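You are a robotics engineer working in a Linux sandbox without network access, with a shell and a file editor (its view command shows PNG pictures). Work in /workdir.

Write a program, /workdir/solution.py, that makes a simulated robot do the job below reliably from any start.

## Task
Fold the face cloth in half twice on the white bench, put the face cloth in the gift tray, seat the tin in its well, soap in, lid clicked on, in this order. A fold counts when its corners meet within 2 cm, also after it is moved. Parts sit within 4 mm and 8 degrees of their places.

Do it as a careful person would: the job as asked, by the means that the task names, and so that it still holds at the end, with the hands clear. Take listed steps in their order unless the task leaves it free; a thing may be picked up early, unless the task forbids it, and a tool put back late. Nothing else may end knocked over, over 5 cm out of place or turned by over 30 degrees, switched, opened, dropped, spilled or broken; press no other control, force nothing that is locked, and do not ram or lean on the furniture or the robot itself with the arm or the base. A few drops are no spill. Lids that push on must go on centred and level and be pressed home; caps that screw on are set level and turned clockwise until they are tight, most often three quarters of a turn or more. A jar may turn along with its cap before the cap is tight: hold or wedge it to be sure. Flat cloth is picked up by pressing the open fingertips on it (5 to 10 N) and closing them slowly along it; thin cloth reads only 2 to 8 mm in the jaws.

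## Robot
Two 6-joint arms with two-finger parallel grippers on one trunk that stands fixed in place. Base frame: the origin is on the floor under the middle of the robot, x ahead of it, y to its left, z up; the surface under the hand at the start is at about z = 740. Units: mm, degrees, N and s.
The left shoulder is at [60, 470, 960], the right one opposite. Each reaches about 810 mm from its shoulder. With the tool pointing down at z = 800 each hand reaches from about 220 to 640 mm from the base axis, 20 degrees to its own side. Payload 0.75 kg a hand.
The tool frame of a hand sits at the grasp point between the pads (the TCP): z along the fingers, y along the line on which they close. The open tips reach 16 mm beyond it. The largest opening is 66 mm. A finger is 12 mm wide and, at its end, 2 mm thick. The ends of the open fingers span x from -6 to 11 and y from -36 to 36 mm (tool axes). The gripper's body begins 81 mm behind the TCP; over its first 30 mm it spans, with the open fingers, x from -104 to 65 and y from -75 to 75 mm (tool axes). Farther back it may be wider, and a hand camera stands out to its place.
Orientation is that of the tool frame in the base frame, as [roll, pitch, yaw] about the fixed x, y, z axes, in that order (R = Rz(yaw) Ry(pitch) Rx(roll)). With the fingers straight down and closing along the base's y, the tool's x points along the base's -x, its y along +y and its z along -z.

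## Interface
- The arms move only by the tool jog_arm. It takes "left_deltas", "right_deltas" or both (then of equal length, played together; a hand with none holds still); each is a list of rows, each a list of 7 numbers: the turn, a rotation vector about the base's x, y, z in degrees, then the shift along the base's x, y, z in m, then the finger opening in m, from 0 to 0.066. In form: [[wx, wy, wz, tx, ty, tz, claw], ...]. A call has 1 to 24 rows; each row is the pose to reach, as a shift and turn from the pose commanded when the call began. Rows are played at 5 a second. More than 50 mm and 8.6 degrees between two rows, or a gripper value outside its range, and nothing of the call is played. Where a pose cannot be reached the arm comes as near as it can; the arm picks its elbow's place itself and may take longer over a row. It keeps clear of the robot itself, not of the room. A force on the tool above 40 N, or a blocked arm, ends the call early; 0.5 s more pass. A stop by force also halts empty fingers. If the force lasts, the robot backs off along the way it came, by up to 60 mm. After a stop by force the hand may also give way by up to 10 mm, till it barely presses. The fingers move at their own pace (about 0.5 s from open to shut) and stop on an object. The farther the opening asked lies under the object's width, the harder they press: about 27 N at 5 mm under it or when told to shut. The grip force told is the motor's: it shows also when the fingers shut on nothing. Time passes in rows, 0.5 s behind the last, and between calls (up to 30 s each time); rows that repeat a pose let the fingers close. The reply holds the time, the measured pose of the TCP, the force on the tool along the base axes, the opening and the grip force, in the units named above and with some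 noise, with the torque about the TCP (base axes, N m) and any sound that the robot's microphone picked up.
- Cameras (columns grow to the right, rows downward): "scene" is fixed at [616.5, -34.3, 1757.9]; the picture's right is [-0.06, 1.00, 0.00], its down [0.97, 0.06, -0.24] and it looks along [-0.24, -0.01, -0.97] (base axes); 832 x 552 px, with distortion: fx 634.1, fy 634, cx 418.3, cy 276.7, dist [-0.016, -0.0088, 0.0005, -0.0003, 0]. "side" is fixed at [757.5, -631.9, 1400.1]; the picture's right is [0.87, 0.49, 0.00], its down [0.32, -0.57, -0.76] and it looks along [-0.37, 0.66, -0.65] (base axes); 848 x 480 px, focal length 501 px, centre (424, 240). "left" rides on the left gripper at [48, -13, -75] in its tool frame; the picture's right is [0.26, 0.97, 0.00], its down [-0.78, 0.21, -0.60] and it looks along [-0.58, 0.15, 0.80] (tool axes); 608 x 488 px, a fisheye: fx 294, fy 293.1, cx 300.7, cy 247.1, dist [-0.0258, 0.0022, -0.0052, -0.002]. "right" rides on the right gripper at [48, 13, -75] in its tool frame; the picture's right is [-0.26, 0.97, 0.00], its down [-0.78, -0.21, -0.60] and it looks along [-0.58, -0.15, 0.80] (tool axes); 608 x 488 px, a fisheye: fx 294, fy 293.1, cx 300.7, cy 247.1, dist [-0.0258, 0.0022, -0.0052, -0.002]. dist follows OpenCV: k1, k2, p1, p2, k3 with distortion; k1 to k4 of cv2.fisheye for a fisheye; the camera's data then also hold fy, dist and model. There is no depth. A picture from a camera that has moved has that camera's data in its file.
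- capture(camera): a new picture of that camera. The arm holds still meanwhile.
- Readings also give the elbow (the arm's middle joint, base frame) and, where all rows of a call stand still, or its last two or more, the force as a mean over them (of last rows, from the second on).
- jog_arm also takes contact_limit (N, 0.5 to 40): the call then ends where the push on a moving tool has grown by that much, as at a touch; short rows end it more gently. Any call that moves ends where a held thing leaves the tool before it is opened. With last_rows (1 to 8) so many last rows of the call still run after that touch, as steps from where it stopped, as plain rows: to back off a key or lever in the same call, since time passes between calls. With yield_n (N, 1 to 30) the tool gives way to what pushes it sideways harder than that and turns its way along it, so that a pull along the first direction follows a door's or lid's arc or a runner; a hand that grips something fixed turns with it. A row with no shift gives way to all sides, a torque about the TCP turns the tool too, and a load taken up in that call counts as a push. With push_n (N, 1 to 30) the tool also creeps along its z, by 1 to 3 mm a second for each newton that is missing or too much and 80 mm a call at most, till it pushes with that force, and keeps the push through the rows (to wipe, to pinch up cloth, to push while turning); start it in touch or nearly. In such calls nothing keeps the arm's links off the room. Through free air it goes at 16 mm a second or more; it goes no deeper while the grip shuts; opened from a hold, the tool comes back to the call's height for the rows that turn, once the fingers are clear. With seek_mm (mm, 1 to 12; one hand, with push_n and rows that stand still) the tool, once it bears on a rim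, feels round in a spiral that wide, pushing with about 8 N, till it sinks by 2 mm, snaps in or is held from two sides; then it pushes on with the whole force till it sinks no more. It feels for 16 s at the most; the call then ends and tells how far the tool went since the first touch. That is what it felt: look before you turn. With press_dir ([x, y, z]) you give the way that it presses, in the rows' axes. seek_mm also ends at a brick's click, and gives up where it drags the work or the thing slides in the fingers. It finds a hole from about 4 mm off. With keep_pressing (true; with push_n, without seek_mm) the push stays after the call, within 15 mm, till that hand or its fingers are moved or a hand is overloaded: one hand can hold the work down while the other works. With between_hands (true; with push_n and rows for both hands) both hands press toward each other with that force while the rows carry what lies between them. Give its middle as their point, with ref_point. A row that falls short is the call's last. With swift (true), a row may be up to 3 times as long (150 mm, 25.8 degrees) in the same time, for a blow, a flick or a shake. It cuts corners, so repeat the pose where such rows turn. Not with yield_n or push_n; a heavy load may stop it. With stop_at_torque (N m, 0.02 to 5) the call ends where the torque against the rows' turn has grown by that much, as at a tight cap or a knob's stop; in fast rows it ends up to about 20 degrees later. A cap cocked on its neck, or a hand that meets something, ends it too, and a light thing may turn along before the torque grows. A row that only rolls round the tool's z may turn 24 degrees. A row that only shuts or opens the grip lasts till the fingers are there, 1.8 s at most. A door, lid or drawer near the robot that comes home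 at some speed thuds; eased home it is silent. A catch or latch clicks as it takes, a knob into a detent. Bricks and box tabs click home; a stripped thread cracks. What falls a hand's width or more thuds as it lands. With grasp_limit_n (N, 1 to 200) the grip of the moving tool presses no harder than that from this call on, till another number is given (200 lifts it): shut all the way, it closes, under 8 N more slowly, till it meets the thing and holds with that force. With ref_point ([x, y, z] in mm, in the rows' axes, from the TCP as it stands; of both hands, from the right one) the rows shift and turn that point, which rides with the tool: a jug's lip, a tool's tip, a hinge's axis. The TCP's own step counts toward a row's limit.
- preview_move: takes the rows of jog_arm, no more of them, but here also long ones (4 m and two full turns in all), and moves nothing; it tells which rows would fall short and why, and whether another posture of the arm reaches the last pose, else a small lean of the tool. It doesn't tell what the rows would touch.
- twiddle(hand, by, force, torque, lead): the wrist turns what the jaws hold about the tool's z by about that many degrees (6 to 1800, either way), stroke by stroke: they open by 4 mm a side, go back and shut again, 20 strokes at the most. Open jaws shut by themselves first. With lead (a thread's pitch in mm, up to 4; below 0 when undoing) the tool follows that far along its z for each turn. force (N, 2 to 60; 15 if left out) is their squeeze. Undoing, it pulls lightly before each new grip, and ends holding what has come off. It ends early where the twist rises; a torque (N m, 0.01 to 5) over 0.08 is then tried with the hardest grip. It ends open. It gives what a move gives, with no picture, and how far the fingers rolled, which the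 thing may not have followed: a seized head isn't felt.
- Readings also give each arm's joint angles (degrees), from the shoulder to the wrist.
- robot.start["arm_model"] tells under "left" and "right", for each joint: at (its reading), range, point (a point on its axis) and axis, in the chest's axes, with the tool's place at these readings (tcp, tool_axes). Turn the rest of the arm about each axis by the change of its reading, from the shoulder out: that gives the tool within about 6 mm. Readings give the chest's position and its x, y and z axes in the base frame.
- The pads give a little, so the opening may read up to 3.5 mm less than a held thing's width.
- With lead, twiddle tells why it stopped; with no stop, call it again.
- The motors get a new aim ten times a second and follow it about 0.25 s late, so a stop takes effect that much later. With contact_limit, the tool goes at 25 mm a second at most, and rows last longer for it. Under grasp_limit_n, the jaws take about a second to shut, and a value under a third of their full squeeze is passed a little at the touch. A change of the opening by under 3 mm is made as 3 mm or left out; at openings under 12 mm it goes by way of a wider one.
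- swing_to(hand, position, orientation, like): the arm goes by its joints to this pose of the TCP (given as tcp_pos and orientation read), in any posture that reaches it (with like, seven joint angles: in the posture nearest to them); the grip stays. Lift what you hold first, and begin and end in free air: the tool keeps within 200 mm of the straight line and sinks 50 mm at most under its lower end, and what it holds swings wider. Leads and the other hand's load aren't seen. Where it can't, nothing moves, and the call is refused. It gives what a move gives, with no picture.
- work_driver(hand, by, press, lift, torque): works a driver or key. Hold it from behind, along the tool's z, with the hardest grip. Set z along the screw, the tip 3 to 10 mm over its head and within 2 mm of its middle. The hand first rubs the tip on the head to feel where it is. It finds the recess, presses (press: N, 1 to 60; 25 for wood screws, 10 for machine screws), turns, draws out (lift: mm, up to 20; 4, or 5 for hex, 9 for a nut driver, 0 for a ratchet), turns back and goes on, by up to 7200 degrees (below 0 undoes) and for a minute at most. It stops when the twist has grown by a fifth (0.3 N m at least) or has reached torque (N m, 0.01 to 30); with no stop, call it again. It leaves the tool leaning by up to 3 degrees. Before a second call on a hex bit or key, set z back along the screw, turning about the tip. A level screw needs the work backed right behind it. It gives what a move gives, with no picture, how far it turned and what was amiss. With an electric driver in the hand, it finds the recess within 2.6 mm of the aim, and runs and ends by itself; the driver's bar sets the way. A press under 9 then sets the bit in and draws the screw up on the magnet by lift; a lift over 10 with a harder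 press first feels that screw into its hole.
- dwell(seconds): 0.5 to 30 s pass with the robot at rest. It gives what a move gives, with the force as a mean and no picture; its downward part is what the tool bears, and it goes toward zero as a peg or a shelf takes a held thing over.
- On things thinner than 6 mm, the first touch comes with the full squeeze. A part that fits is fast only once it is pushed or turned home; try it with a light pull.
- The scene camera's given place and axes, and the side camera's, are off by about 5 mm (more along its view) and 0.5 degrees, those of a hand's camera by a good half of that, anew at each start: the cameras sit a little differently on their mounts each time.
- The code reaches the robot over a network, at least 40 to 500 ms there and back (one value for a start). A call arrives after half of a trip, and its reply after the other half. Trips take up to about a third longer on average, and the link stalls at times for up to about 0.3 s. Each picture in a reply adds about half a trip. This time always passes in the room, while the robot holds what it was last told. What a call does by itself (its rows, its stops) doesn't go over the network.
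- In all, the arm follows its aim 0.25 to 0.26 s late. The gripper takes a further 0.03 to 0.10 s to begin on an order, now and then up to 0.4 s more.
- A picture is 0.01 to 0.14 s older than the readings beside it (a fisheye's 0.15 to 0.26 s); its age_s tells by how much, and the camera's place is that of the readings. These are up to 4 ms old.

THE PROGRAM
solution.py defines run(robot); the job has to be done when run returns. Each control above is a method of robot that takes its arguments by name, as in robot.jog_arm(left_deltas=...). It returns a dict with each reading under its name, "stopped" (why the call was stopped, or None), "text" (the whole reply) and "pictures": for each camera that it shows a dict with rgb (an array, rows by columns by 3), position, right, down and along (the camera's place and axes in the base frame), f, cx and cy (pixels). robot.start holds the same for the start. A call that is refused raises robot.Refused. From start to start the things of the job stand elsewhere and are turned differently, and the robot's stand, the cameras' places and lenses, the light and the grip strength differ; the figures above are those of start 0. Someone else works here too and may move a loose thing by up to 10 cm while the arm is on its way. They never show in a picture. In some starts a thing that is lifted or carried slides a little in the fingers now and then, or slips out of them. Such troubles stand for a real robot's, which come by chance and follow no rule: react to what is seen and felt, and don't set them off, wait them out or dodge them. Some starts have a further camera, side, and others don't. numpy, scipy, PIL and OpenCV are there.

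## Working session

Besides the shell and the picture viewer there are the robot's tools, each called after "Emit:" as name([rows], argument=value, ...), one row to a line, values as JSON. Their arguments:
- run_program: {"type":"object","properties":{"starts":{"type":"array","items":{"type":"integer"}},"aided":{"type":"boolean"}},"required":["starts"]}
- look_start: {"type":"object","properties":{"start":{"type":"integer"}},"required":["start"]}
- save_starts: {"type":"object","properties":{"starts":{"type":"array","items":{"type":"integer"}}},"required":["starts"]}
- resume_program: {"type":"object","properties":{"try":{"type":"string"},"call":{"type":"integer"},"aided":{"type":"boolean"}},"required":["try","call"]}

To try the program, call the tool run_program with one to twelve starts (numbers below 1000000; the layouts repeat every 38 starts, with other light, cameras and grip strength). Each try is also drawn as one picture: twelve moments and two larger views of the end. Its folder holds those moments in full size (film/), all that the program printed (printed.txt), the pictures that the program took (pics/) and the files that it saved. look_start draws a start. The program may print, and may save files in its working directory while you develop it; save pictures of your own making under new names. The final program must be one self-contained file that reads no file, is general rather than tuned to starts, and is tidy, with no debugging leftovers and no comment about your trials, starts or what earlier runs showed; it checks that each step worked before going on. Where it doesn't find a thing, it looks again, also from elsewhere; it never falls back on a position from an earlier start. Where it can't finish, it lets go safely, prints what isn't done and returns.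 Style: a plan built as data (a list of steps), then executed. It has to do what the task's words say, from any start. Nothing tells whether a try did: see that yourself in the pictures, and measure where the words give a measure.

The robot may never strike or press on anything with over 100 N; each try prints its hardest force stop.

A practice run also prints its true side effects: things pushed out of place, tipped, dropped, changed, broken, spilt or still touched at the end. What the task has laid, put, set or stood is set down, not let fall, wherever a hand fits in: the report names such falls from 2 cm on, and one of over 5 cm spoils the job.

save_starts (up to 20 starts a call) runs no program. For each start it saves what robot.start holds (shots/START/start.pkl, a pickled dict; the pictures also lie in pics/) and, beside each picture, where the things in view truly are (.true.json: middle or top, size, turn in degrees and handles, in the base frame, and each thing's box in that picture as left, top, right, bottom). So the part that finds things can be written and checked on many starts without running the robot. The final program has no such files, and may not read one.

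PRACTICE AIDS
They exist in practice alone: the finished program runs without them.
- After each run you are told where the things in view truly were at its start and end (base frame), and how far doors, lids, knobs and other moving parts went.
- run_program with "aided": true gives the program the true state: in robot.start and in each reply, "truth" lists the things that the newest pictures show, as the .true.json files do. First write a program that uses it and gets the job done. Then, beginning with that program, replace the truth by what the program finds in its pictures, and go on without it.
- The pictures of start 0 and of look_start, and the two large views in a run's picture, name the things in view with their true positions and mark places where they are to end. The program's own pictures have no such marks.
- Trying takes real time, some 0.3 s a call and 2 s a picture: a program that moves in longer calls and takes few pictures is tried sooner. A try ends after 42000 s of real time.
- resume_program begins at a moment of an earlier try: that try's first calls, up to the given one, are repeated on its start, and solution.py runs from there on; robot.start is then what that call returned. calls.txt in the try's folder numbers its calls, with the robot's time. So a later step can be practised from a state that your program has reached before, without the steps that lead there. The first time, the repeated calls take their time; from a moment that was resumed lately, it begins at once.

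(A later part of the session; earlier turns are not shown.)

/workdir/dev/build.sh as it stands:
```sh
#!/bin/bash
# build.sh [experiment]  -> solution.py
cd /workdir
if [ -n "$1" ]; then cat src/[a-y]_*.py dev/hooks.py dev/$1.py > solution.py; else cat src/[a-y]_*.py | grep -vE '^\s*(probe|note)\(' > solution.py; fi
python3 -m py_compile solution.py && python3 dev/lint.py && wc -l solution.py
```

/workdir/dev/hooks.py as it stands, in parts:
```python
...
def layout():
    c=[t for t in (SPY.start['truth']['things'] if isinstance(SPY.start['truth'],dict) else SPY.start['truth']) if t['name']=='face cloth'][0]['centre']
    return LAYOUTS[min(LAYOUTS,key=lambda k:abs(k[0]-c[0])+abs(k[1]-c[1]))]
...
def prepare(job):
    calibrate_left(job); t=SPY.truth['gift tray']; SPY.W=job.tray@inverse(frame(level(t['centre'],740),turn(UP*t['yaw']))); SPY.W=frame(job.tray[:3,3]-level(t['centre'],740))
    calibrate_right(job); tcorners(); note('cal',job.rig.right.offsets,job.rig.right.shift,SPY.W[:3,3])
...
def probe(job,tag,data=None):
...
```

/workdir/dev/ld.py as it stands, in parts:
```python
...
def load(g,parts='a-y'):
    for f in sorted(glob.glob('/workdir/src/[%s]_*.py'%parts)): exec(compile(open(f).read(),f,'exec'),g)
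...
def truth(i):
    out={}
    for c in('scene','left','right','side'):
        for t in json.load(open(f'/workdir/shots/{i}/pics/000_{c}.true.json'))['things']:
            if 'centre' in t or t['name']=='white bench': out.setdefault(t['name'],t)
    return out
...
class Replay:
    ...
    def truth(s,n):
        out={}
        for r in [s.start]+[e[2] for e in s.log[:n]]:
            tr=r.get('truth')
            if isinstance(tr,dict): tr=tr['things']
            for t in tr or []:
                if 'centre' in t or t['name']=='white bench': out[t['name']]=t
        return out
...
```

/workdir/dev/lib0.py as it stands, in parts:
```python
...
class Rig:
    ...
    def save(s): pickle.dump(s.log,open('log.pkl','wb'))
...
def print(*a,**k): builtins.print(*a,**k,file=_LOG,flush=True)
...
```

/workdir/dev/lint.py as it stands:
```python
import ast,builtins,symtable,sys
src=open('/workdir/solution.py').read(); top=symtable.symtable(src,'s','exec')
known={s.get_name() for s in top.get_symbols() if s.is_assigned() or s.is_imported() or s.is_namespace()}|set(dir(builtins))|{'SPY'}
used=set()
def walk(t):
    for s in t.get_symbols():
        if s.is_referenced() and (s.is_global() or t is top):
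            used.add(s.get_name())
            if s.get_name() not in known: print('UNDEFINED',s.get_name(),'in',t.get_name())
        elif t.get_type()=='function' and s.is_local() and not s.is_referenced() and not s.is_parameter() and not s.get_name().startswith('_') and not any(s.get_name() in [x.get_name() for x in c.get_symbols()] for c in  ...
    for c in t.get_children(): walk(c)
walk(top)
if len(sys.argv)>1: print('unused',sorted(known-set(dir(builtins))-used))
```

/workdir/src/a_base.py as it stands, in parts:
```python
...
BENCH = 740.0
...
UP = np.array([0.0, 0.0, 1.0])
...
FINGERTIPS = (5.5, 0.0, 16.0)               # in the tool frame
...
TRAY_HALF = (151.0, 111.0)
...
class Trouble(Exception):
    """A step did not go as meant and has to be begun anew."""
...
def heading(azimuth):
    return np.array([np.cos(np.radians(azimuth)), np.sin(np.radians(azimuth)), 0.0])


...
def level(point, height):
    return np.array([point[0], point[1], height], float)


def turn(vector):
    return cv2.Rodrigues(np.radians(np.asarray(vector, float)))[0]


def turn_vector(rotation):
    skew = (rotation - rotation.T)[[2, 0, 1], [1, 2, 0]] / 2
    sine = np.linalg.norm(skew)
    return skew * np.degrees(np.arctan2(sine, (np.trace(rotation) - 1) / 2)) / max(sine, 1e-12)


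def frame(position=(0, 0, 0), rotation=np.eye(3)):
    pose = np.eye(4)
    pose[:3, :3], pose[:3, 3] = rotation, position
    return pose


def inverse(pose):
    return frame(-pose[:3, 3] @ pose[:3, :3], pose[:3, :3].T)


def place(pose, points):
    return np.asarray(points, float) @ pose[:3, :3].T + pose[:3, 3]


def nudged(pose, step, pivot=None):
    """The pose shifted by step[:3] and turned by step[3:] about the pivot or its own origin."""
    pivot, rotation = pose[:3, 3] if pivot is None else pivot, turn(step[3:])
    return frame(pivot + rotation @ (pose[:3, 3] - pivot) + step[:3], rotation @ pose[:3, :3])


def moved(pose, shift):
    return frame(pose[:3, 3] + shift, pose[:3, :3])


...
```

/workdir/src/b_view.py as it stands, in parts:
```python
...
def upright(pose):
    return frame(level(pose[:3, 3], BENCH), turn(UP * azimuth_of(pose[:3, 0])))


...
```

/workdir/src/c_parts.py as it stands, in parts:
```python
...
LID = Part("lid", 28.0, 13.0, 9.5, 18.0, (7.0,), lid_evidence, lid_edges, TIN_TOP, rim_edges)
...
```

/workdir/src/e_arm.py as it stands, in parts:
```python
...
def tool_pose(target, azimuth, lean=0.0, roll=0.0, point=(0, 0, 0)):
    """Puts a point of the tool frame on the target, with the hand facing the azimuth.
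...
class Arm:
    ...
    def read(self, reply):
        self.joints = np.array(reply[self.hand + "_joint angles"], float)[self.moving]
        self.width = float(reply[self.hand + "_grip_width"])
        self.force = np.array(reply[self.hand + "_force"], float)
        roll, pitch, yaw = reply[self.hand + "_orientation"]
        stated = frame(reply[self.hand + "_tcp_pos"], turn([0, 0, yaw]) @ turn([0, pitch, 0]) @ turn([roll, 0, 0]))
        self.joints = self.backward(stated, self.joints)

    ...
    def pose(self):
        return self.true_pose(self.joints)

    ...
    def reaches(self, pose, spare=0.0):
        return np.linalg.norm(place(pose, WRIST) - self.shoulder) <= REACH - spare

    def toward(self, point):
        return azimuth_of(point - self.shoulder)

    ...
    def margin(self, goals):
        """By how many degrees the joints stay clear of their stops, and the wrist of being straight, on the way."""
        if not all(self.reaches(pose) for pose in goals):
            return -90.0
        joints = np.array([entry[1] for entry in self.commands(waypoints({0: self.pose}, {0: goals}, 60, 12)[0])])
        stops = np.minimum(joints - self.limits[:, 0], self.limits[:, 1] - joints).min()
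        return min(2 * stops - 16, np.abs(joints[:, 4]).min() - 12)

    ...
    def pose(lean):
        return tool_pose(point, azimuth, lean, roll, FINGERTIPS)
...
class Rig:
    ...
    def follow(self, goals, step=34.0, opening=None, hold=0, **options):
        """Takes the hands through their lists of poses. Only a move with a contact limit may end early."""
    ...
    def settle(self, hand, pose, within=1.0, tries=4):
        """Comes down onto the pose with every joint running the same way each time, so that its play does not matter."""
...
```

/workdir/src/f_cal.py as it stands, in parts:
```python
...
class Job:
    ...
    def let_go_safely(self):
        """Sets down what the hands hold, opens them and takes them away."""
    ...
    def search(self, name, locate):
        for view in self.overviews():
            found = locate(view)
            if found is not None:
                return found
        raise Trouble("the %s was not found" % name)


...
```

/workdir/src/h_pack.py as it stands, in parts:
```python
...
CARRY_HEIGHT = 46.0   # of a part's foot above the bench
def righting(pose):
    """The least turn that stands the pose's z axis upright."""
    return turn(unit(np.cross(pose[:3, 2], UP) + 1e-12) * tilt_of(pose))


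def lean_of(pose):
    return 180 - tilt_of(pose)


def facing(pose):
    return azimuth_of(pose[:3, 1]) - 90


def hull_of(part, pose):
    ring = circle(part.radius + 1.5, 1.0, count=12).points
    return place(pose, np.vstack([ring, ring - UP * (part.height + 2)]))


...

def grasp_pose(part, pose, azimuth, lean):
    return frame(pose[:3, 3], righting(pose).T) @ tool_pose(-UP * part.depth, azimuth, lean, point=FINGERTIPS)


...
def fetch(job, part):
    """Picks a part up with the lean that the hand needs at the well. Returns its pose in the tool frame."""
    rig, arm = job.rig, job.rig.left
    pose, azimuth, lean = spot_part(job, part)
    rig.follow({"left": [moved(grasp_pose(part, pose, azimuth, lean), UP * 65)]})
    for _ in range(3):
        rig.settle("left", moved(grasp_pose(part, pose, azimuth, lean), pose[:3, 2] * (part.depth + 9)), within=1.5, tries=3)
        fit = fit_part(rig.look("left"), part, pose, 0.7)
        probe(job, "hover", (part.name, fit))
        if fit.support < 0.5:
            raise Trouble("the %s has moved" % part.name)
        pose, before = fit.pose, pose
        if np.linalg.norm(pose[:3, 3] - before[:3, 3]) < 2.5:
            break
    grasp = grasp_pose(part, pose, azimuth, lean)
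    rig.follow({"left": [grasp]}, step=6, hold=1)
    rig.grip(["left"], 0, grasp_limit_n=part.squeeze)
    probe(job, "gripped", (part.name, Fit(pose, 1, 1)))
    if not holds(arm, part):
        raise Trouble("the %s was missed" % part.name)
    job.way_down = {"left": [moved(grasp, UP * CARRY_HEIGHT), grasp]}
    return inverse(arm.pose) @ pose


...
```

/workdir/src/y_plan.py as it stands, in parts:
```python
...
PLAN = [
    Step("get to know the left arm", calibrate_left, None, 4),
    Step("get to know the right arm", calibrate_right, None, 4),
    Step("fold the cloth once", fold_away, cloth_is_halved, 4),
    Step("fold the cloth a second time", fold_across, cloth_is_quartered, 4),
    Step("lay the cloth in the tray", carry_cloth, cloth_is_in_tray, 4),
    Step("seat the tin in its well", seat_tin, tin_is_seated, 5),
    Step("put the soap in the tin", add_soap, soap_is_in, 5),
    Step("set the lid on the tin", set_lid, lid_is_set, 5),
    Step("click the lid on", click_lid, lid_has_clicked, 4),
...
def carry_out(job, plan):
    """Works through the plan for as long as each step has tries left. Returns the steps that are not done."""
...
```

```bash
cd /workdir
cut -c1-200 runs/039_start124/out.txt | sed 's/  */ /g' | head -70; ls runs/039_start124/pics | head -40 | tr '\n' ' '
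```

```text
1 jog_arm t 169.6 l n3 [585.9 88.7 838.8] F[13.3 -8.7 -1.1] w38.9 
2 jog_arm t 173.2 l n13 [348.2 473.3 992.3] F[ 5.6 -1.1 0.9] w38.9 
3 jog_arm t 174.7 r n3 [ 335.2 -480.8 970.3] F[-0.4 0.5 -0.9] w66.0 
4 jog_arm t 178.9 l n16 [568.3 90.9 830.4] F[-11. 7.8 0.2] w66.0 
5 capture left
## seated lid true [576.1 88.7 776. ] tilt 20 in tray [114. 6. 42.5] tips-top [-11.3 6.7 29.9] fit-true [-1. 0.7 1. ] tilt 20.3 sup 0.95 seen 1.00
lid [ 5.3 -1.8 6.9] 20.337272966948742
6 jog_arm t 183.7 l n14 [347.2 474.6 981.6] F[ 4.4 -0.3 0.2] w66.0 
7 capture scene
spot [577.3 89.2 756. ]
8 jog_arm t 188.2 l n13 [579.5 86.9 845.3] F[-10.7 8.2 0.9] w66.0 
9 capture left
## spot lid true [576.1 88.7 776. ] tilt 20 in tray [114. 6. 42.5] tips-top [-0.3 3.2 44.7] fit-true [-1.3 0.9 0.9] tilt 20.5 sup 0.97 seen 1.00
10 jog_arm t 191.2 l n14 [549.9 105.5 803.7] F[-13.6 8.2 6.8] w66.0 
11 jog_arm t 192.4 l n12 [546.1 110. 793.3] F[ 6.8 -3.6 17.9] w65.3 
12 jog_arm t 193.8 l n12 [545.6 110.8 793.7] F[-6.6 2.8 19.6] w65.3 
13 jog_arm t 194.9 l n12 [545.9 111.9 793.7] F[13.7 -9.9 25.6] w64.9 
14 capture left
## hover lid true [576.1 88.7 776. ] tilt 20 in tray [114. 6. 42.5] tips-top [-40.1 28.4 -4.3] fit-true [-0.2 -0.4 0.5] tilt 20.3 sup 0.84 seen 1.00
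15 jog_arm t 196.9 l n23 [545.9 112.1 793.6] F[13.7 -8.5 27.3] w64.9 
16 jog_arm t 200.7 {'grasp_limit_n': 18.0} l n2 [551.2 126.2 784.3] F[-6. 4.7 20.5] w0.0 
## gripped lid true [556.1 83.7 776. ] tilt 21 in tray [113.9 6. 42.5] tips-top [-15.1 47.2 -13.5] fit-true [19.8 4.6 0.5] tilt 20.3 sup 1.00 seen 1.00
17 jog_arm t 202.5 l n3 [542.4 119.7 787.5] F[-1.6 1.5 26.7] w22.4 
18 jog_arm t 206.0 l n13 [332.3 487. 927.1] F[ 6.4 0. -0.1] w24.0 
19 jog_arm t 207.6 r n3 [ 335.2 -480.8 970.3] F[ 0.1 -0.1 0.7] w66.0 
20 jog_arm t 212.0 l n16 [561. 92.5 824.2] F[-9.7 8. 1.1] w65.6 
21 capture left
## seated lid true [542.1 93.7 776. ] tilt 21 in tray [114.8 6. 42.5] tips-top [15.1 3.7 23.6] fit-true [-1.2 1.2 1. ] tilt 20.9 sup 0.95 seen 1.00
lid [-4. 1.3 12.6] 20.87322762695185
22 jog_arm t 216.7 l n14 [349.1 477.1 979.5] F[ 5.9 -0.7 0.7] w65.6 
23 capture scene
spot [543.2 94.5 756. ]
24 jog_arm t 221.1 l n13 [542.2 92.6 841.9] F[-8.8 6.3 0.4] w65.6 
25 capture left
## spot lid true [542.1 93.7 776. ] tilt 21 in tray [114.8 6. 42.5] tips-top [-3.9 3.7 41.5] fit-true [-0.6 0.7 0.8] tilt 20.7 sup 0.93 seen 1.00
26 jog_arm t 224.3 l n8 [522.2 103.5 816.6] F[-21.3 12.9 7.2] w65.6 
27 jog_arm t 225.6 l n11 [523.9 103.1 836.2] F[-18.3 11.4 2.9] w65.6 stopped in row 2 (left hand): the force on the tool passed its limit at 40 N (the readings are from after the stop); the comman
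28 jog_arm t 227.1 l n3 [525. 102.5 838.8] F[-18.2 12.2 2.9] w65.6 
29 jog_arm t 230.7 l n13 [342.9 472.5 964.4] F[ 5.7 -0.2 1. ] w65.6 
30 jog_arm t 232.2 r n3 [ 335.2 -480.8 970.3] F[ 0.8 -0.6 0. ] w66.0 
31 jog_arm t 236.4 l n16 [529.4 100.2 820.1] F[-8.7 5.9 1. ] w65.6 
32 capture left
## seated lid true [542.1 93.7 776. ] tilt 21 in tray [114.8 6. 42.5] tips-top [-16.3 11.8 19.7] fit-true [-1. 1. 1.1] tilt 20.7 sup 0.91 seen 1.00
lid [ 5.6 -2.3 7.1] 20.730756984769247
33 jog_arm t 240.8 l n13 [347.8 473.2 976.4] F[ 5.3 -0.9 0. ] w65.6 
34 capture scene
spot [543.4 94.2 756. ]
35 jog_arm t 245.3 l n13 [543.6 94.4 839.1] F[-10.7 7. 0.9] w65.6 
36 capture left
## spot lid true [542.1 93.7 776. ] tilt 21 in tray [114.8 6. 42.5] tips-top [-2.7 5.5 38.7] fit-true [-0.8 0.7 0.9] tilt 20.8 sup 0.95 seen 1.00
37 jog_arm t 248.5 l n8 [519.9 106.3 814.9] F[-17.5 9.8 10.2] w65.6 
38 jog_arm t 249.6 l n11 [515.9 114.2 799.9] F[-12.7 8.3 8.1] w65.6 
39 jog_arm t 250.8 l n11 [515.2 116.1 795.9] F[ 8.7 -3.4 19.6] w64.9 
40 jog_arm t 251.9 l n10 [514.9 116.3 795.9] F[16. -6.7 22.8] w65.1 
41 capture left
## hover lid true [541.1 109.7 781. ] tilt 54 in tray [97.9 4.1 47.5] tips-top [-36.8 13.5 -5.9] fit-true [ 6. -15. -4.2] tilt 11.7 sup 0.24 seen 0.83
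42 jog_arm t 254.3 l n3 [514.7 116.4 795.9] F[14.6 -5.8 23. ] w65.1 
43 jog_arm t 258.2 l n14 [323.2 477.2 934.3] F[6.3 0. 0.1] w65.6 
44 jog_arm t 259.7 r n3 [ 335.2 -480.8 970.3] F[ 0.2 0.2 -0.3] w66.0 
45 jog_arm t 263.9 l n16 [530. 102. 821.1] F[-8.7 7.1 1.2] w65.6 
46 capture left
## seated lid true [520.1 118.7 781. ] tilt 55 in tray [97.9 5.6 47.5] tips-top [ 5.9 -11.8 15.8] nofit
47 jog_arm t 268.2 l n13 [345.6 471.1 977.8] F[ 6.1 -1. 0.4] w65.6 
48 capture scene
49 jog_arm t 272.5 l n11 [336. 125.3 935.4] F[-4. 5.9 -0.3] w65.6 
50 capture left
51 jog_arm t 275.2 l n5 [325.4 248.2 944.6] F[ 4.5 -5.1 -0.2] w65.6 
52 capture left
53 jog_arm t 278.1 l n6 [317.9 373.8 942.8] F[ 4.8 -3.8 0.7] w65.6 
54 capture left
104_scene.json 104_scene.png 105_right.json 105_right.png 106_left.json 106_left.png 107_side.json 107_side.png 113_left.json 113_left.png 115_scene.json 115_scene.png 117_left.json 117_left.png 123_left.json 123_left.png 131_left.json 131_left.png 133_scene.json 133_scene.png 135_left.json 135_left.png 143_left.json 143_left.png 145_scene.json 145_scene.png 147_left.json 147_left.png 152_left.json 152_left.png 158_left.json 158_left.png 161_scene.json 161_scene.png 163_left.json 163_left.png 165_left.json 165_left.png 167_left.json 167_left.png 
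```

```bash
cd /workdir; for f in runs/0{21,25,26,27,28,29,30,31,32,33,34,37}_*/out.txt; do awk -v f=$f '/## gripped/{g=$3; tg=t} /jog_arm t/{t=$4} /## opened/{g=""} /left the tool/ && /jog_arm/{ if(g!="") print substr(f,6,12), g, "dt", t-tg, $0; else print substr(f,6,12),"cloth?",$0}' $f | sed 's/  */ /g; s/stopped in//; s/(left hand): the held.*//' | cut -c1-170; done
```

```text
025_start0/o cloth? 62 jog_arm t 125.2 {'push_n': 2.4145116240667575, 'press_dir': [-0.369920065123279, -0.464107976662904, -0.8048372080222524], 'grasp_limit_n': 200} r 
025_start0/o cloth? 82 jog_arm t 166.7 {'push_n': 5.464417980540401, 'press_dir': [-0.4127528890894934, -0.4693080818503418, -0.7806311400772001], 'grasp_limit_n': 200} r
025_start12/ cloth? 84 jog_arm t 163.8 {'push_n': 2.4035517055986517, 'press_dir': [-0.39887984723114084, -0.44609328941745513, -0.8011839018662172], 'grasp_limit_n': 200
027_start40/ soap dt 14 330 jog_arm t 587.5 l n7 [420.3 229.9 819.2] F[ 0.7 0.2 -0.2] w11.6  row 6 
027_start41/ soap dt 1.9 150 jog_arm t 276.7 l n3 [366.1 207.2 811.3] F[-1.3 0.8 -0.3] w17.0  row 3 
027_start42/ cloth? 76 jog_arm t 141.2 {'push_n': 2.3930394264500956, 'press_dir': [-0.39802457845538003, 0.4530820649193392, -0.7976798088166985], 'grasp_limit_n': 200} 
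027_start43/ cloth? 83 jog_arm t 147.2 {'push_n': 2.481445726575262, 'press_dir': [-0.408120392889226, 0.38634567283038457, -0.8271485755250874], 'grasp_limit_n': 200} l 
027_start45/ cloth? 81 jog_arm t 126.7 {'push_n': 2.462823615101188, 'press_dir': [-0.351484550455489, 0.4500157204685979, -0.8209412050337292], 'grasp_limit_n': 200} l n
027_start45/ soap dt 2.4 131 jog_arm t 208.5 l n19 [358.7 182.4 810.9] F[-0.9 1.8 0.2] w24.0  row 1 
027_start45/ soap dt 2.2 145 jog_arm t 236.0 l n3 [362.1 181.2 813.7] F[ 1.1 -0.5 0.8] w22.3  row 3 
028_start89/ tin dt 3.4 110 jog_arm t 216.9 l n19 [290.7 382.5 819.4] F[-1.1 -0.3 0. ] w0.0  row 1 
028_start97/ soap dt 2.1 125 jog_arm t 238.1 l n3 [363.3 345. 813.4] F[ 0.4 -0.5 0.4] w7.6  row 3 
029_start107 cloth? 124 jog_arm t 195.2 l n14 [404.9 37. 764.4] F[-2.4 2.7 2.2] w22.3  row 14 
029_start89/ cloth? 124 jog_arm t 219.0 l n14 [407.7 42. 762.8] F[0.1 0.3 1.9] w22.6  row 14 
034_start124 lid dt 171 212 jog_arm t 471.0 l n21 [454.2 97.8 809.5] F[-1.7 1.8 0.5] w15.0  row 9 
034_start129 cloth? 65 jog_arm t 131.6 l n14 [403.7 11. 760.1] F[-1.9 2.1 1.8] w23.8  row 14 
034_start131 soap dt 2.8 108 jog_arm t 234.9 l n3 [312.6 157.7 806.7] F[-1.2 -0.4 0. ] w0.0  row 3 
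034_start136 soap dt 2.7 121 jog_arm t 214.3 l n3 [374. 223.1 813.6] F[-1.9 1.6 -0.7] w0.2  row 3 
034_start138 cloth? 74 jog_arm t 135.6 l n14 [399.1 10. 759.9] F[-0.4 1.6 1.5] w22.1  row 14 
034_start138 soap dt 2.2 126 jog_arm t 251.7 l n3 [366.8 254.6 812.9] F[ 1.2 -0.9 -0.5] w13.5  row 3 
037_start124 lid dt 38 78 jog_arm t 165.0 l n10 [585.4 88.2 838.8] F[ 8.6 -6.9 -2.5] w14.7  row 4 
037_start125 tin dt 23.6 29 jog_arm t 55.0 l n10 [569.4 97.2 796.6] F[-1.7 1.4 2.1] w12.8  row 9 
037_start131 soap dt 5.4 42 jog_arm t 84.3 l n19 [392.4 60.5 807.7] F[ 2.5 -3.3 0.1] w0.0  row 12 
037_start138 tin dt 2.9 21 jog_arm t 40.1 l n3 [321.6 387.1 820.1] F[-2.2 1. 0.9] w14.9  row 3 
```

View /workdir/runs/039_start124/pics/117_left.png

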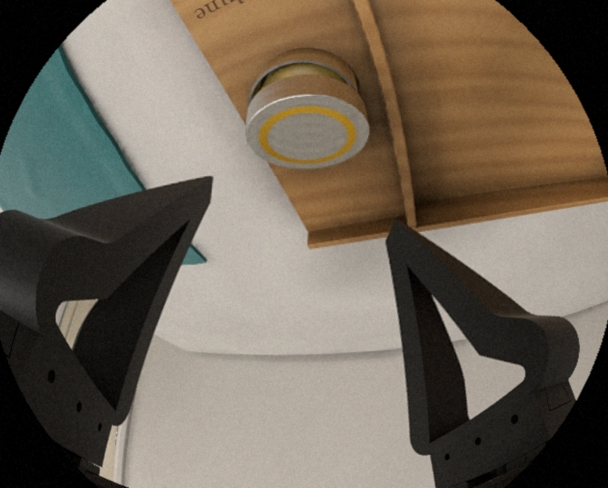

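```bash
cd /workdir; for s in 124 125; do echo == $s; grep -E "## (gripped|held|opened)|left the tool|^miss|^short" runs/037_start$s/out.txt | sed 's/  */ /g; s/true \[[^]]*\]//; s/fit-true.*//;s/tray [01].*//' | cut -c1-130 | head -24; done; grep -h "## held" runs/0{26,27,28,34}_*/out.txt | python3 -c "
import sys,re,numpy as np
D={}
for l in sys.stdin:
    m=re.search(r'held (\w+).*tips-top \[([^\]]*)\]',l); D.setdefault(m.group(1),[]).append(float(m.group(2).split()[2]))
for k,v in D.items(): print(k,len(v),np.percentile(v,[0,5,25,50,75,90,95,100]))"
```

```text
== 124
## gripped tin  tilt 0 in tray [-128. -247. 34.] tips-top [ -0.6 -2.4 -11.3] 
## held tin  tilt 2 in tray [107. -6. 61.] tips-top [ 1.9 -0.4 -10.2] 
## held tin  tilt 2 in tray [111. 0. 49.] tips-top [ 1.2 -1.1 -11.3] 
miss [ 1. -0.1 5.8] 2.3763025320996567 
short 2.108669587498298
## opened tin  tilt 0 in tray [113. -1. 33.] tips-top [ 1.5 -1.6 -9.3] nofit
## gripped soap  tilt 0 in tray [ -3. -208. 30.] tips-top [ 0.1 -0.1 -14.1] 
## held soap  tilt 1 in tray [115. -2. 68.] tips-top [ -0.4 0.4 -11.1] 
## held soap  tilt 1 in tray [112. -1. 63.] tips-top [ -0.5 0. -11.6] 
miss [-0.6 0.3 5.5] 0.1662605517689372 
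short 2.9053918797333154 9.085130504110339
## opened soap  tilt 0 in tray [112. -1. 32.] tips-top [ 1.9 -2.6 7.7] nofit
## gripped lid  tilt 0 in tray [ 89. -228. 19.5] tips-top [-0.4 -1.8 -8. ] 
## held lid  tilt 4 in tray [112. -1. 58.5] tips-top [ 0.6 -0.2 -0.2] 
## held lid  tilt 4 in tray [118. -2. 68.5] tips-top [0.6 0.4 0.7] 
## held lid  tilt 0 in tray [112. -3. 50.5] tips-top [ 1.9 -1.4 0. ] 
miss [-1.1 0. 4.8] 0.30042643807330116 
## held lid  tilt 2 in tray [116. 4. 84.5] tips-top [ 1.4 -1.4 0.6] 
78 jog_arm t 165.0 l n10 [585.4 88.2 838.8] F[ 8.6 -6.9 -2.5] w14.7 stopped in row 4 (left hand): the held thing left the tool; th
<run_path>.Trouble: move stopped: stopped in row 4 (left hand): the held thing left the tool; the commanded pose is now the measur
== 125
## gripped tin  tilt 0 in tray [-147.9 -223.2 34. ] tips-top [ -2.9 -1.8 -13.6] 
## held tin  tilt 1 in tray [109.2 -1.6 53. ] tips-top [ 0.7 -0.8 -2.3] 
## held tin  tilt 1 in tray [109.2 -1.6 53. ] tips-top [ 0.7 -0.8 -2.3] 
## held tin  tilt 0 in tray [112.1 -1.8 46. ] tips-top [ 1.3 -0.5 -2.2] 
miss [-1.7 -0.1 2.8] 0.7537199238717309 
29 jog_arm t 55.0 l n10 [569.4 97.2 796.6] F[-1.7 1.4 2.1] w12.8 stopped in row 9 (left hand): the held thing left the tool; the c
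## gripped soap  tilt 0 in tray [ -11.5 -192.7 30. ] tips-top [ -1. -0.1 -13.3] 
## held soap  tilt 2 in tray [113.2 -0.9 71. ] tips-top [ -0.7 1.3 -12.4] 
## held soap  tilt 0 in tray [113.3 0.1 62. ] tips-top [ -0.6 0.2 -12.6] 
miss [-0.6 -0.4 4.7] 0.1681161029010185 
short -0.8926872741162697 7.685188036136196
## opened soap  tilt 1 in tray [111.4 2.2 32. ] tips-top [-4.4 -2.1 2.7] nofit
## gripped lid  tilt 0 in tray [ 78.4 -197.9 19.5] tips-top [-1. -2.8 -8.7] 
## held lid  tilt 2 in tray [114.4 2. 66.5] tips-top [ 0.6 -0.6 -8. ] 
## held lid  tilt 2 in tray [112.4 1.2 46.5] tips-top [ 1.1 -0.1 -5. ] 
miss [ 0.2 -0.6 1.5] 1.1784720297843323 
## held lid  tilt 0 in tray [113.1 -1.9 62.5] tips-top [ 1.5 0.2 -5.6] 
## held lid  tilt 0 in tray [111.2 -0.8 50.5] tips-top [ 1.2 -0.3 -5.5] 
## held lid  tilt 1 in tray [113.4 1.1 72.5] tips-top [ 0.7 -0.1 -6.5] 
## held lid  tilt 1 in tray [114.4 1. 50.5] tips-top [ 0.9 -0.7 -5.7] 
## held lid  tilt 1 in tray [112.5 3.2 52.5] tips-top [ 1.2 -0.9 -6.1] 
## held lid  tilt 3 in tray [113.6 5.1 77.5] tips-top [ 1.6 -0.4 -7.7] 
## held lid  tilt 0 in tray [112.3 0.2 50.5] tips-top [ 1.6 -0.5 -7.4] 
## held lid  tilt 1 in tray [115.5 3. 72.5] tips-top [ 1.3 -0.6 -6.8] 
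tin 139 [-18.8  -14.02 -12.5  -11.6  -10.9  -10.18  -6.6   -4.3 ]
soap 145 [-13.5  -13.3  -12.2  -11.    -9.4   -7.54  -6.9   -1.8 ]
lid 250 [-10.5    -9.8    -9.175  -8.6    -7.6    -6.59   -3.545  -0.6  ]
```

```bash
cd /workdir; ls runs/039_start124/film; python3 - <<'E'
import pickle,numpy as np
class U(pickle.Unpickler):
    def find_class(s,m,n):
        try: return super().find_class(m,n)
        except Exception: return lambda *a:a
d=U(open('runs/039_start124/log.pkl','rb')).load()
for i in (7,9,10,11,12,14,15,25,26): 
    r=d['log'][i][2]; print(i+1,r['left_tcp_pos'],r['left_orientation'],r['left_joint angles'],r['left_elbow'])
print(d['start']['arm_model']['left']['range']); print(d['log'][9][2]['text'][:600])
E
python3 -c "
from PIL import Image
Image.open('/workdir/runs/039_start124/pics/123_left.png').save('/workdir/dev/img/a.png')"
```

```text
00_0s.png
01_27s.png
02_45s.png
03_70s.png
04_92s.png
05_111s.png
06_141s.png
07_165s.png
08_206s.png
09_254s.png
10_283s.png
11_325s.png
8 [579.5, 86.9, 845.3] [179.6, 20.5, 141.5] [36.3, 55.0, 0.0, 44.7, 0.4, 59.9, -2.3] [285.9, 304.1, 1083.0]
10 [549.9, 105.5, 803.7] [-166.9, 8.2, 126.0] [31.7, 68.1, 0.0, 25.8, 15.3, 83.8, -24.6] [316.1, 312.1, 1017.0]
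11 [546.1, 110.0, 793.3] [-165.4, 7.6, 125.2] [31.2, 68.1, 0.0, 28.0, 16.5, 83.2, -26.5] [317.0, 314.0, 1017.1]
12 [545.6, 110.8, 793.7] [-164.7, 8.3, 124.6] [30.8, 67.5, 0.0, 29.4, 17.4, 82.6, -28.0] [318.0, 316.0, 1019.9]
13 [545.9, 111.9, 793.7] [-164.1, 8.9, 123.8] [30.5, 67.4, 0.0, 29.7, 18.3, 82.4, -29.4] [317.8, 317.8, 1021.0]
15 [545.9, 112.1, 793.6] [-164.1, 9.0, 123.7] [30.5, 67.1, 0.0, 30.2, 18.3, 82.1, -29.6] [317.9, 318.2, 1022.0]
16 [551.2, 126.2, 784.3] [-163.9, 7.8, 124.6] [29.1, 68.1, 0.0, 30.0, 18.0, 82.7, -29.9] [323.2, 323.9, 1015.9]
26 [522.2, 103.5, 816.6] [-162.9, 8.4, 110.6] [32.2, 67.7, 0.0, 24.9, 18.6, 91.4, -38.7] [314.0, 309.9, 1019.0]
27 [523.9, 103.1, 836.2] [-163.5, 9.1, 109.8] [32.2, 66.8, 0.0, 22.8, 18.6, 93.6, -38.7] [313.0, 310.8, 1023.1]
[[-175.0, 175.0], [-104.0, 70.0], [0.0, 0.0], [2.0, 178.0], [-175.0, 175.0], [-105.0, 126.0], [-175.0, 175.0]]
time: 191.2
left_tcp_pos: [549.9, 105.5, 803.7]
left_orientation: [-166.9, 8.2, 126.0]
left_force: [-13.6, 8.2, 6.8]
left_ft_torque: [0.08, 0.03, 0.11]
left_grip_width: 66.0
left_finger_force: 0.0
left_joint angles: [31.7, 68.1, 0.0, 25.8, 15.3, 83.8, -24.6]
left_elbow: [316.1, 312.1, 1017.0]
left hand out of reach, approached as far as the arm can: row 5 (row 5: joint 2 at its end (1 is at the shoulder); short by 11.0 mm and 2.0 degrees)
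right_tcp_pos: [335.2, -480.8, 970.3]
right_orientation: [178.7, -1.1, 179.8]
right_force: [0.7, 0.0, 0.2]
right_ft_torque: [-0.05, -0.01, -0.01]
right_grip_
```

View /workdir/runs/039_start124/film.png

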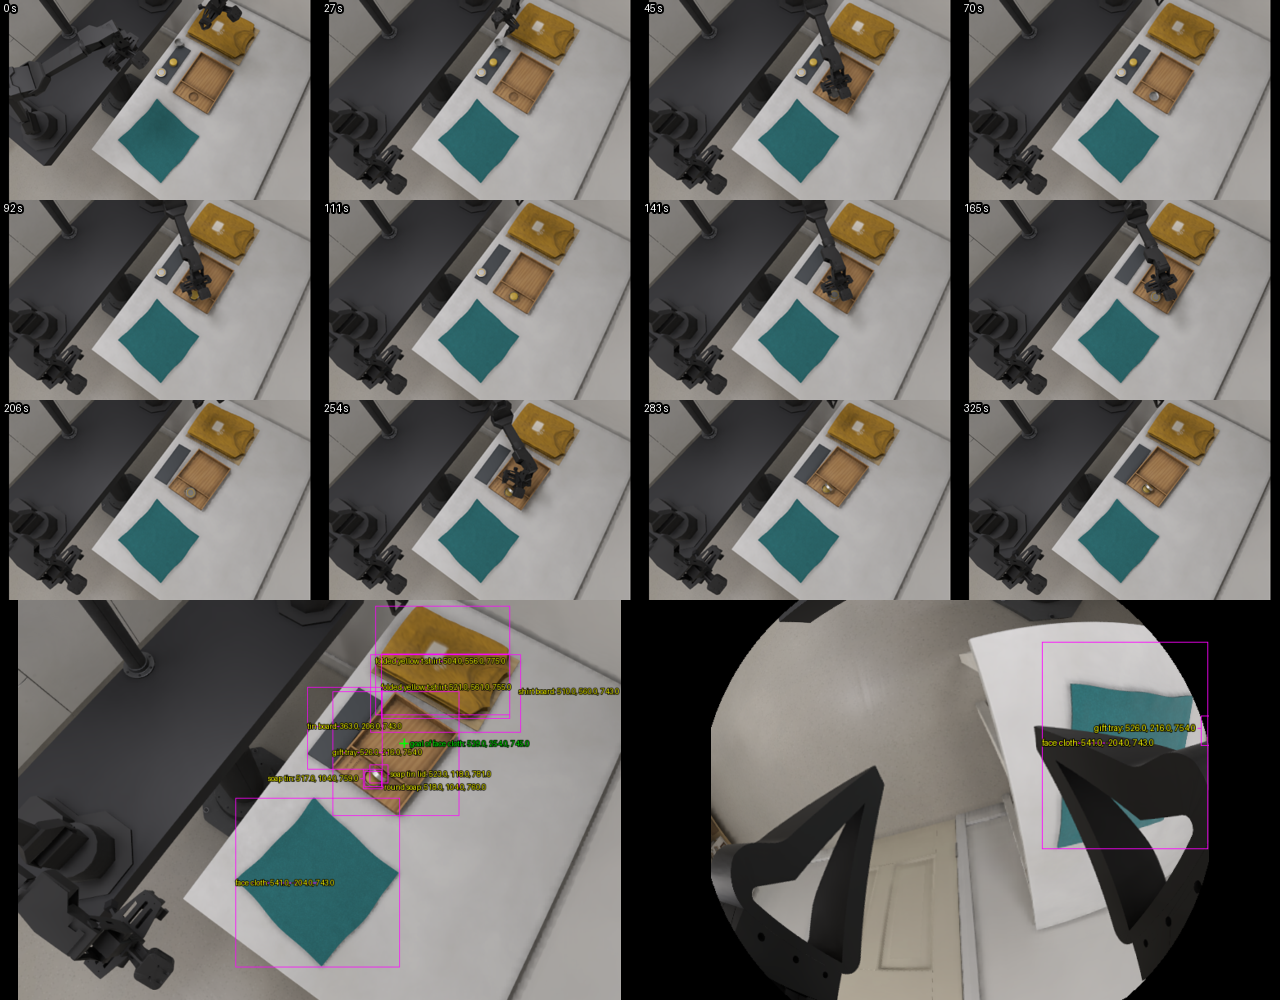

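```bash
cd /workdir; python3 - <<'E'
def sub(p,a,b,n=1):
    s=open(p).read(); assert s.count(a)==n,(p,a,s.count(a)); open(p,'w').write(s.replace(a,b))
p='src/h_pack.py'
sub(p,'''def grasp_pose(part, pose, azimuth, lean):
    return frame(pose[:3, 3], righting(pose).T) @ tool_pose(-UP * part.depth, azimuth, lean, point=FINGERTIPS)
''','''def grasp_pose(arm, part, pose, azimuth, lean):
    """The hand tilts with the part. Where it cannot, it only rolls with it."""
    tilt, ahead = -turn_vector(righting(pose)), heading(azimuth)
    tilted, rolled = (frame(pose[:3, 3], turn(each)) @ tool_pose(-UP * part.depth, azimuth, lean, point=FINGERTIPS)
                      for each in (tilt, ahead * (tilt @ ahead)))
    return tilted if arm.reaches(tilted) and lean_of(tilted) < max(lean + 5, 42) else rolled
''')
s=open(p).read()
import re
s=re.sub(r'grasp_pose\(part,','grasp_pose(arm, part,',s); open(p,'w').write(s)
sub(p,'''    grasp = grasp_pose(arm, part, pose, azimuth, lean)
    rig.follow({"left": [grasp]}, step=6, hold=1)
''','''    grasp = grasp_pose(arm, part, pose, azimuth, lean)
    rig.follow({"left": [grasp]}, step=6, hold=1)
''')
sub(p,'''    rig.follow({"left": [moved(grasp_pose(arm, part, pose, azimuth, lean), UP * 65)]})
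    for _ in range(3):
        rig.settle("left", moved(grasp_pose(arm, part, pose, azimuth, lean), pose[:3, 2] * (part.depth + 9)), within=1.5, tries=3)
''','''    grasp = grasp_pose(arm, part, pose, azimuth, lean)
    if arm.margin([moved(grasp, UP * 65), grasp]) < -20:
        raise Trouble("the %s is out of reach" % part.name)
    rig.follow({"left": [moved(grasp, UP * 65)]})
    for _ in range(3):
        rig.settle("left", moved(grasp, pose[:3, 2] * (part.depth + 9)), within=1.5, tries=3)
''')
sub(p,'''        pose, before = fit.pose, pose
        if np.linalg.norm(pose[:3, 3] - before[:3, 3]) < 2.5:
            break
    grasp = grasp_pose(arm, part, pose, azimuth, lean)
''','''        pose, before = fit.pose, pose
        grasp = grasp_pose(arm, part, pose, azimuth, lean)
        if np.linalg.norm(pose[:3, 3] - before[:3, 3]) < 2.5:
            break
''')
sub(p,'''    job.way_down = {"left": [moved(grasp, UP * CARRY_HEIGHT), grasp]}
    return inverse(arm.pose) @ pose
''','''    held = inverse(arm.pose) @ pose
    job.way_down = {"left": [moved(grasp, UP * CARRY_HEIGHT), grasp]}
    if abs(lean_of(inverse(pose) @ grasp) - lean) > 4:
        lay_aside(job, part, held)
        raise Trouble("the %s lay askew and has been set down" % part.name)
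    return held


def lay_aside(job, part, held):
    """Sets a part down just as it is held, on the free bench beside the tray, where it comes to stand upright."""
    rig, arm = job.rig, job.rig.left
    spot, top = place(job.tray, (TRAY_HALF[0] + 60, 10 - TRAY_HALF[1], 0)), place(arm.pose, held[:3, 3])
    above_bench = hull_of(part, arm.pose @ held)[:, 2].min() - BENCH
    down = nudged(arm.pose, np.r_[level(spot - top, -above_bench), UP * (arm.toward(spot) - facing(arm.pose))], top)
    lifted = moved(arm.pose, UP * max(22, CARRY_HEIGHT - above_bench))
    rig.follow({"left": [lifted, moved(down, UP * CARRY_HEIGHT), down]}, step=14, hold=2)
    job.way_down, job.let_go_at[part.name] = {}, spot
''')
sub('src/y_plan.py','tin_is_seated, 5)','tin_is_seated, 6)'); sub('src/y_plan.py','soap_is_in, 5)','soap_is_in, 6)'); sub('src/y_plan.py','lid_is_set, 5)','lid_is_set, 6)')
E
sed -n '/^def fetch/,/^def lay_aside/p' src/h_pack.py; dev/rbuild2.sh x22 037_start131:42 037_start124:78
```

```text
def fetch(job, part):
    """Picks a part up with the lean that the hand needs at the well. Returns its pose in the tool frame."""
    rig, arm = job.rig, job.rig.left
    pose, azimuth, lean = spot_part(job, part)
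    grasp = grasp_pose(arm, part, pose, azimuth, lean)
    if arm.margin([moved(grasp, UP * 65), grasp]) < -20:
        raise Trouble("the %s is out of reach" % part.name)
    rig.follow({"left": [moved(grasp, UP * 65)]})
    for _ in range(3):
        rig.settle("left", moved(grasp, pose[:3, 2] * (part.depth + 9)), within=1.5, tries=3)
        fit = fit_part(rig.look("left"), part, pose, 0.7)
        probe(job, "hover", (part.name, fit))
        if fit.support < 0.5:
            raise Trouble("the %s has moved" % part.name)
        pose, before = fit.pose, pose
        grasp = grasp_pose(arm, part, pose, azimuth, lean)
        if np.linalg.norm(pose[:3, 3] - before[:3, 3]) < 2.5:
            break
    rig.follow({"left": [grasp]}, step=6, hold=1)
    rig.grip(["left"], 0, grasp_limit_n=part.squeeze)
    probe(job, "gripped", (part.name, Fit(pose, 1, 1)))
    if not holds(arm, part):
        raise Trouble("the %s was missed" % part.name)
    held = inverse(arm.pose) @ pose
    job.way_down = {"left": [moved(grasp, UP * CARRY_HEIGHT), grasp]}
    if abs(lean_of(inverse(pose) @ grasp) - lean) > 4:
        lay_aside(job, part, held)
        raise Trouble("the %s lay askew and has been set down" % part.name)
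    return held


def lay_aside(job, part, held):
1796 solution.py037_start131 230.0 [  3.66463521 -11.17762579]
037_start124 280.0 [-2.88737952  0.69207989]
```

Emit:
resume_program(try="037_start124", call=78, aided=true)

```text
start 124: the program ran to its end; ended at 251 s after 45 calls; force stops 0; side effects: none; picture: runs/040_start124/film.png
truly, at the start (base frame, mm): face cloth middle [541.0, -204.0, 743.0], its own corners [[408.0, -27.0, 743.0], [366.0, -326.0, 743.0], [665.0, -374.0, 743.0], [707.0, -75.0, 743.0]], 100% lying open; white bench top [680.0, 190.0, 740.0], turned -90.0 degrees; gift tray top [573.0, 240.0, 745.0], turned -90.0 degrees; gift tray middle [573.0, 202.0, 754.0], turned -90.0 degrees; soap tin middle [324.0, 330.0, 760.0], turned 124.0 degrees; round soap middle [366.0, 205.0, 758.0], turned 90.0 degrees; soap tin lid middle [343.0, 114.0, 752.0], turned -164.0 degrees; tin board middle [366.0, 205.0, 743.0], turned -90.0 degrees; folded yellow t-shirt middle [504.0, 556.0, 775.0], turned -89.0 degrees; folded yellow t-shirt middle [521.0, 561.0, 755.0], turned -91.0 degrees; shirt board middle [510.0, 560.0, 743.0], turned -90.0 degrees
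truly, at the end (base frame, mm): face cloth middle [541.0, -204.0, 743.0], its own corners [[408.0, -27.0, 743.0], [366.0, -326.0, 743.0], [665.0, -374.0, 743.0], [707.0, -75.0, 743.0]], 100% lying open; white bench top [680.0, 190.0, 740.0], turned -90.0 degrees; gift tray top [573.0, 239.0, 745.0], turned -90.0 degrees; gift tray middle [573.0, 202.0, 754.0], turned -90.0 degrees; soap tin middle [571.0, 90.0, 759.0], turned -162.0 degrees; soap tin lid middle [571.0, 90.0, 770.0], turned -43.0 degrees; folded yellow t-shirt middle [504.0, 556.0, 775.0], turned -89.0 degrees; folded yellow t-shirt middle [521.0, 561.0, 755.0], turned -91.0 degrees; shirt board middle [510.0, 560.0, 743.0], turned -90.0 degrees; tin board middle [366.0, 205.0, 743.0], turned -90.0 degrees
037_start124 dt 0.4 33.0 set? False
```

```bash
cd /workdir; grep -E "^##|^lid|^spot|^miss|^short|^press|^sought" runs/040_start124/out.txt | cut -c1-170 | sed 's/  */ /g'; head -3 runs/040_start124/out.txt | cut -c1-150
```

```text
## seated lid true [568.1 92.7 776. ] tilt 16 in tray [110. -2. 42.5] tips-top [-2.3 1.2 30.6] fit-true [-1.6 1.1 0.5] tilt 15.4 sup 0.97 seen 1.00
lid [-0.6 0.8 6.3] 15.38828579296095
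spot [565.9 95.4 756. ]
## spot lid true [568.1 92.7 776. ] tilt 16 in tray [110. -2. 42.5] tips-top [-3.5 5.7 44.7] fit-true [-1.3 0.7 0.2] tilt 15.1 sup 0.92 seen 1.00
## hover lid true [568.1 92.7 776. ] tilt 16 in tray [110. -2. 42.5] tips-top [-1.8 5.8 9.3] fit-true [-1.3 0.4 0.4] tilt 15.4 sup 0.85 seen 1.00
## gripped lid true [569.1 91.7 776. ] tilt 14 in tray [111. -1. 42.5] tips-top [-1.7 -0.5 -9.8] fit-true [-2.3 1.4 0.4] tilt 15.4 sup 1.00 seen 1.00
## held lid true [568.1 90.7 795. ] tilt 2 in tray [112. -2. 61.5] tips-top [-2.7 1.2 -9.9] fit-true [-1.9 1.4 1.2] tilt 2.9 sup 0.86 seen 0.87
## held lid true [569.1 89.7 785. ] tilt 0 in tray [113. -1. 51.5] tips-top [ -2.3 1.2 -10.1] fit-true [-1.6 1.5 1. ] tilt 0.0 sup 0.89 seen 0.88
miss [-0.4 0.4 5.3] 0.03762705638148475 tray 0.8333333333333334 [-0.3 0.6 -0.4]
short -0.5399897408768766
## opened lid true [570.1 89.7 771. ] tilt 0 in tray [113. 0. 37.5] tips-top [-4.4 0.4 -8.5] nofit
## seated lid true [570.1 89.7 771. ] tilt 0 in tray [113. 0. 37.5] tips-top [-1.1 -2.3 45.3] fit-true [-1.8 1.5 1.1] tilt 0.4 sup 0.95 seen 1.00
lid [ 0.6 -0.4 1.5] 0.36358285721086353
## seated lid true [570.1 89.7 771. ] tilt 0 in tray [113. 0. 37.5] tips-top [ 0.7 -0.4 46.9] fit-true [-1.9 1.5 1. ] tilt 0.5 sup 0.94 seen 1.00
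lid [ 0.3 -0.3 1.6] 0.5274234108182468
press 19 snap
## seated lid true [568.1 90.7 770. ] tilt 0 in tray [112. -2. 36.5] tips-top [ 0.6 -1.5 47.1] fit-true [-1.4 1.3 0.6] tilt 0.4 sup 0.94 seen 1.00
lid [-0.8 0.5 0.2] 0.3869778458379776
1 jog_arm t 169.9  l n3 [571.3  83.8 801.3] F[ 8.4 -4.9  0.2] w66.0 
2 jog_arm t 173.7  l n14 [346.8 473.1 982.6] F[ 6.4 -0.5  0. ] w66.0 
3 jog_arm t 175.3  r n3 [ 335.2 -480.9  970.1] F[0.3 0.1 0.5] w66.0 
```

```bash
cd /workdir; cat > dev/x19.py <<'E'
def experiment(job):
    prepare(job)
    left=carry_out(job,PLAN[2:7])
    if not left and layout()%4==0:
        try: lay_aside(job,LID,fetch(job,LID))
        except Trouble as e: print(e)
        job.let_go_safely(); print('aside',SPY.truth['soap tin lid']['centre'])
    left=left or carry_out(job,PLAN[7:])
    if left: print('FAILED',left[0].name)
    job.let_go_safely(); probe(job,'end')
E
dev/build.sh && timeout 550 python3 dev/m11.py | tail -3 | cut -c1-300; dev/build.sh x19
```

```text
1665 solution.py
0:425,22  1:425,-42 [(49, 'left', 0, 1, -17, 14, [414.0, -93.0, 781.0])] 2:425,50  3:425,22  4:426,50  5:474,50  6:430,6  7:436,-18  8:436,14  9:425,50  10:432,6  11:426,10  12:425,50  13:425,50  14:474,86  15:425,50  16:426,22  17:425,-38 [(49, 'left', 0, 1, -18, 12, [412.0, -87.0, 786.0])] 18:488,
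1779 solution.py
```

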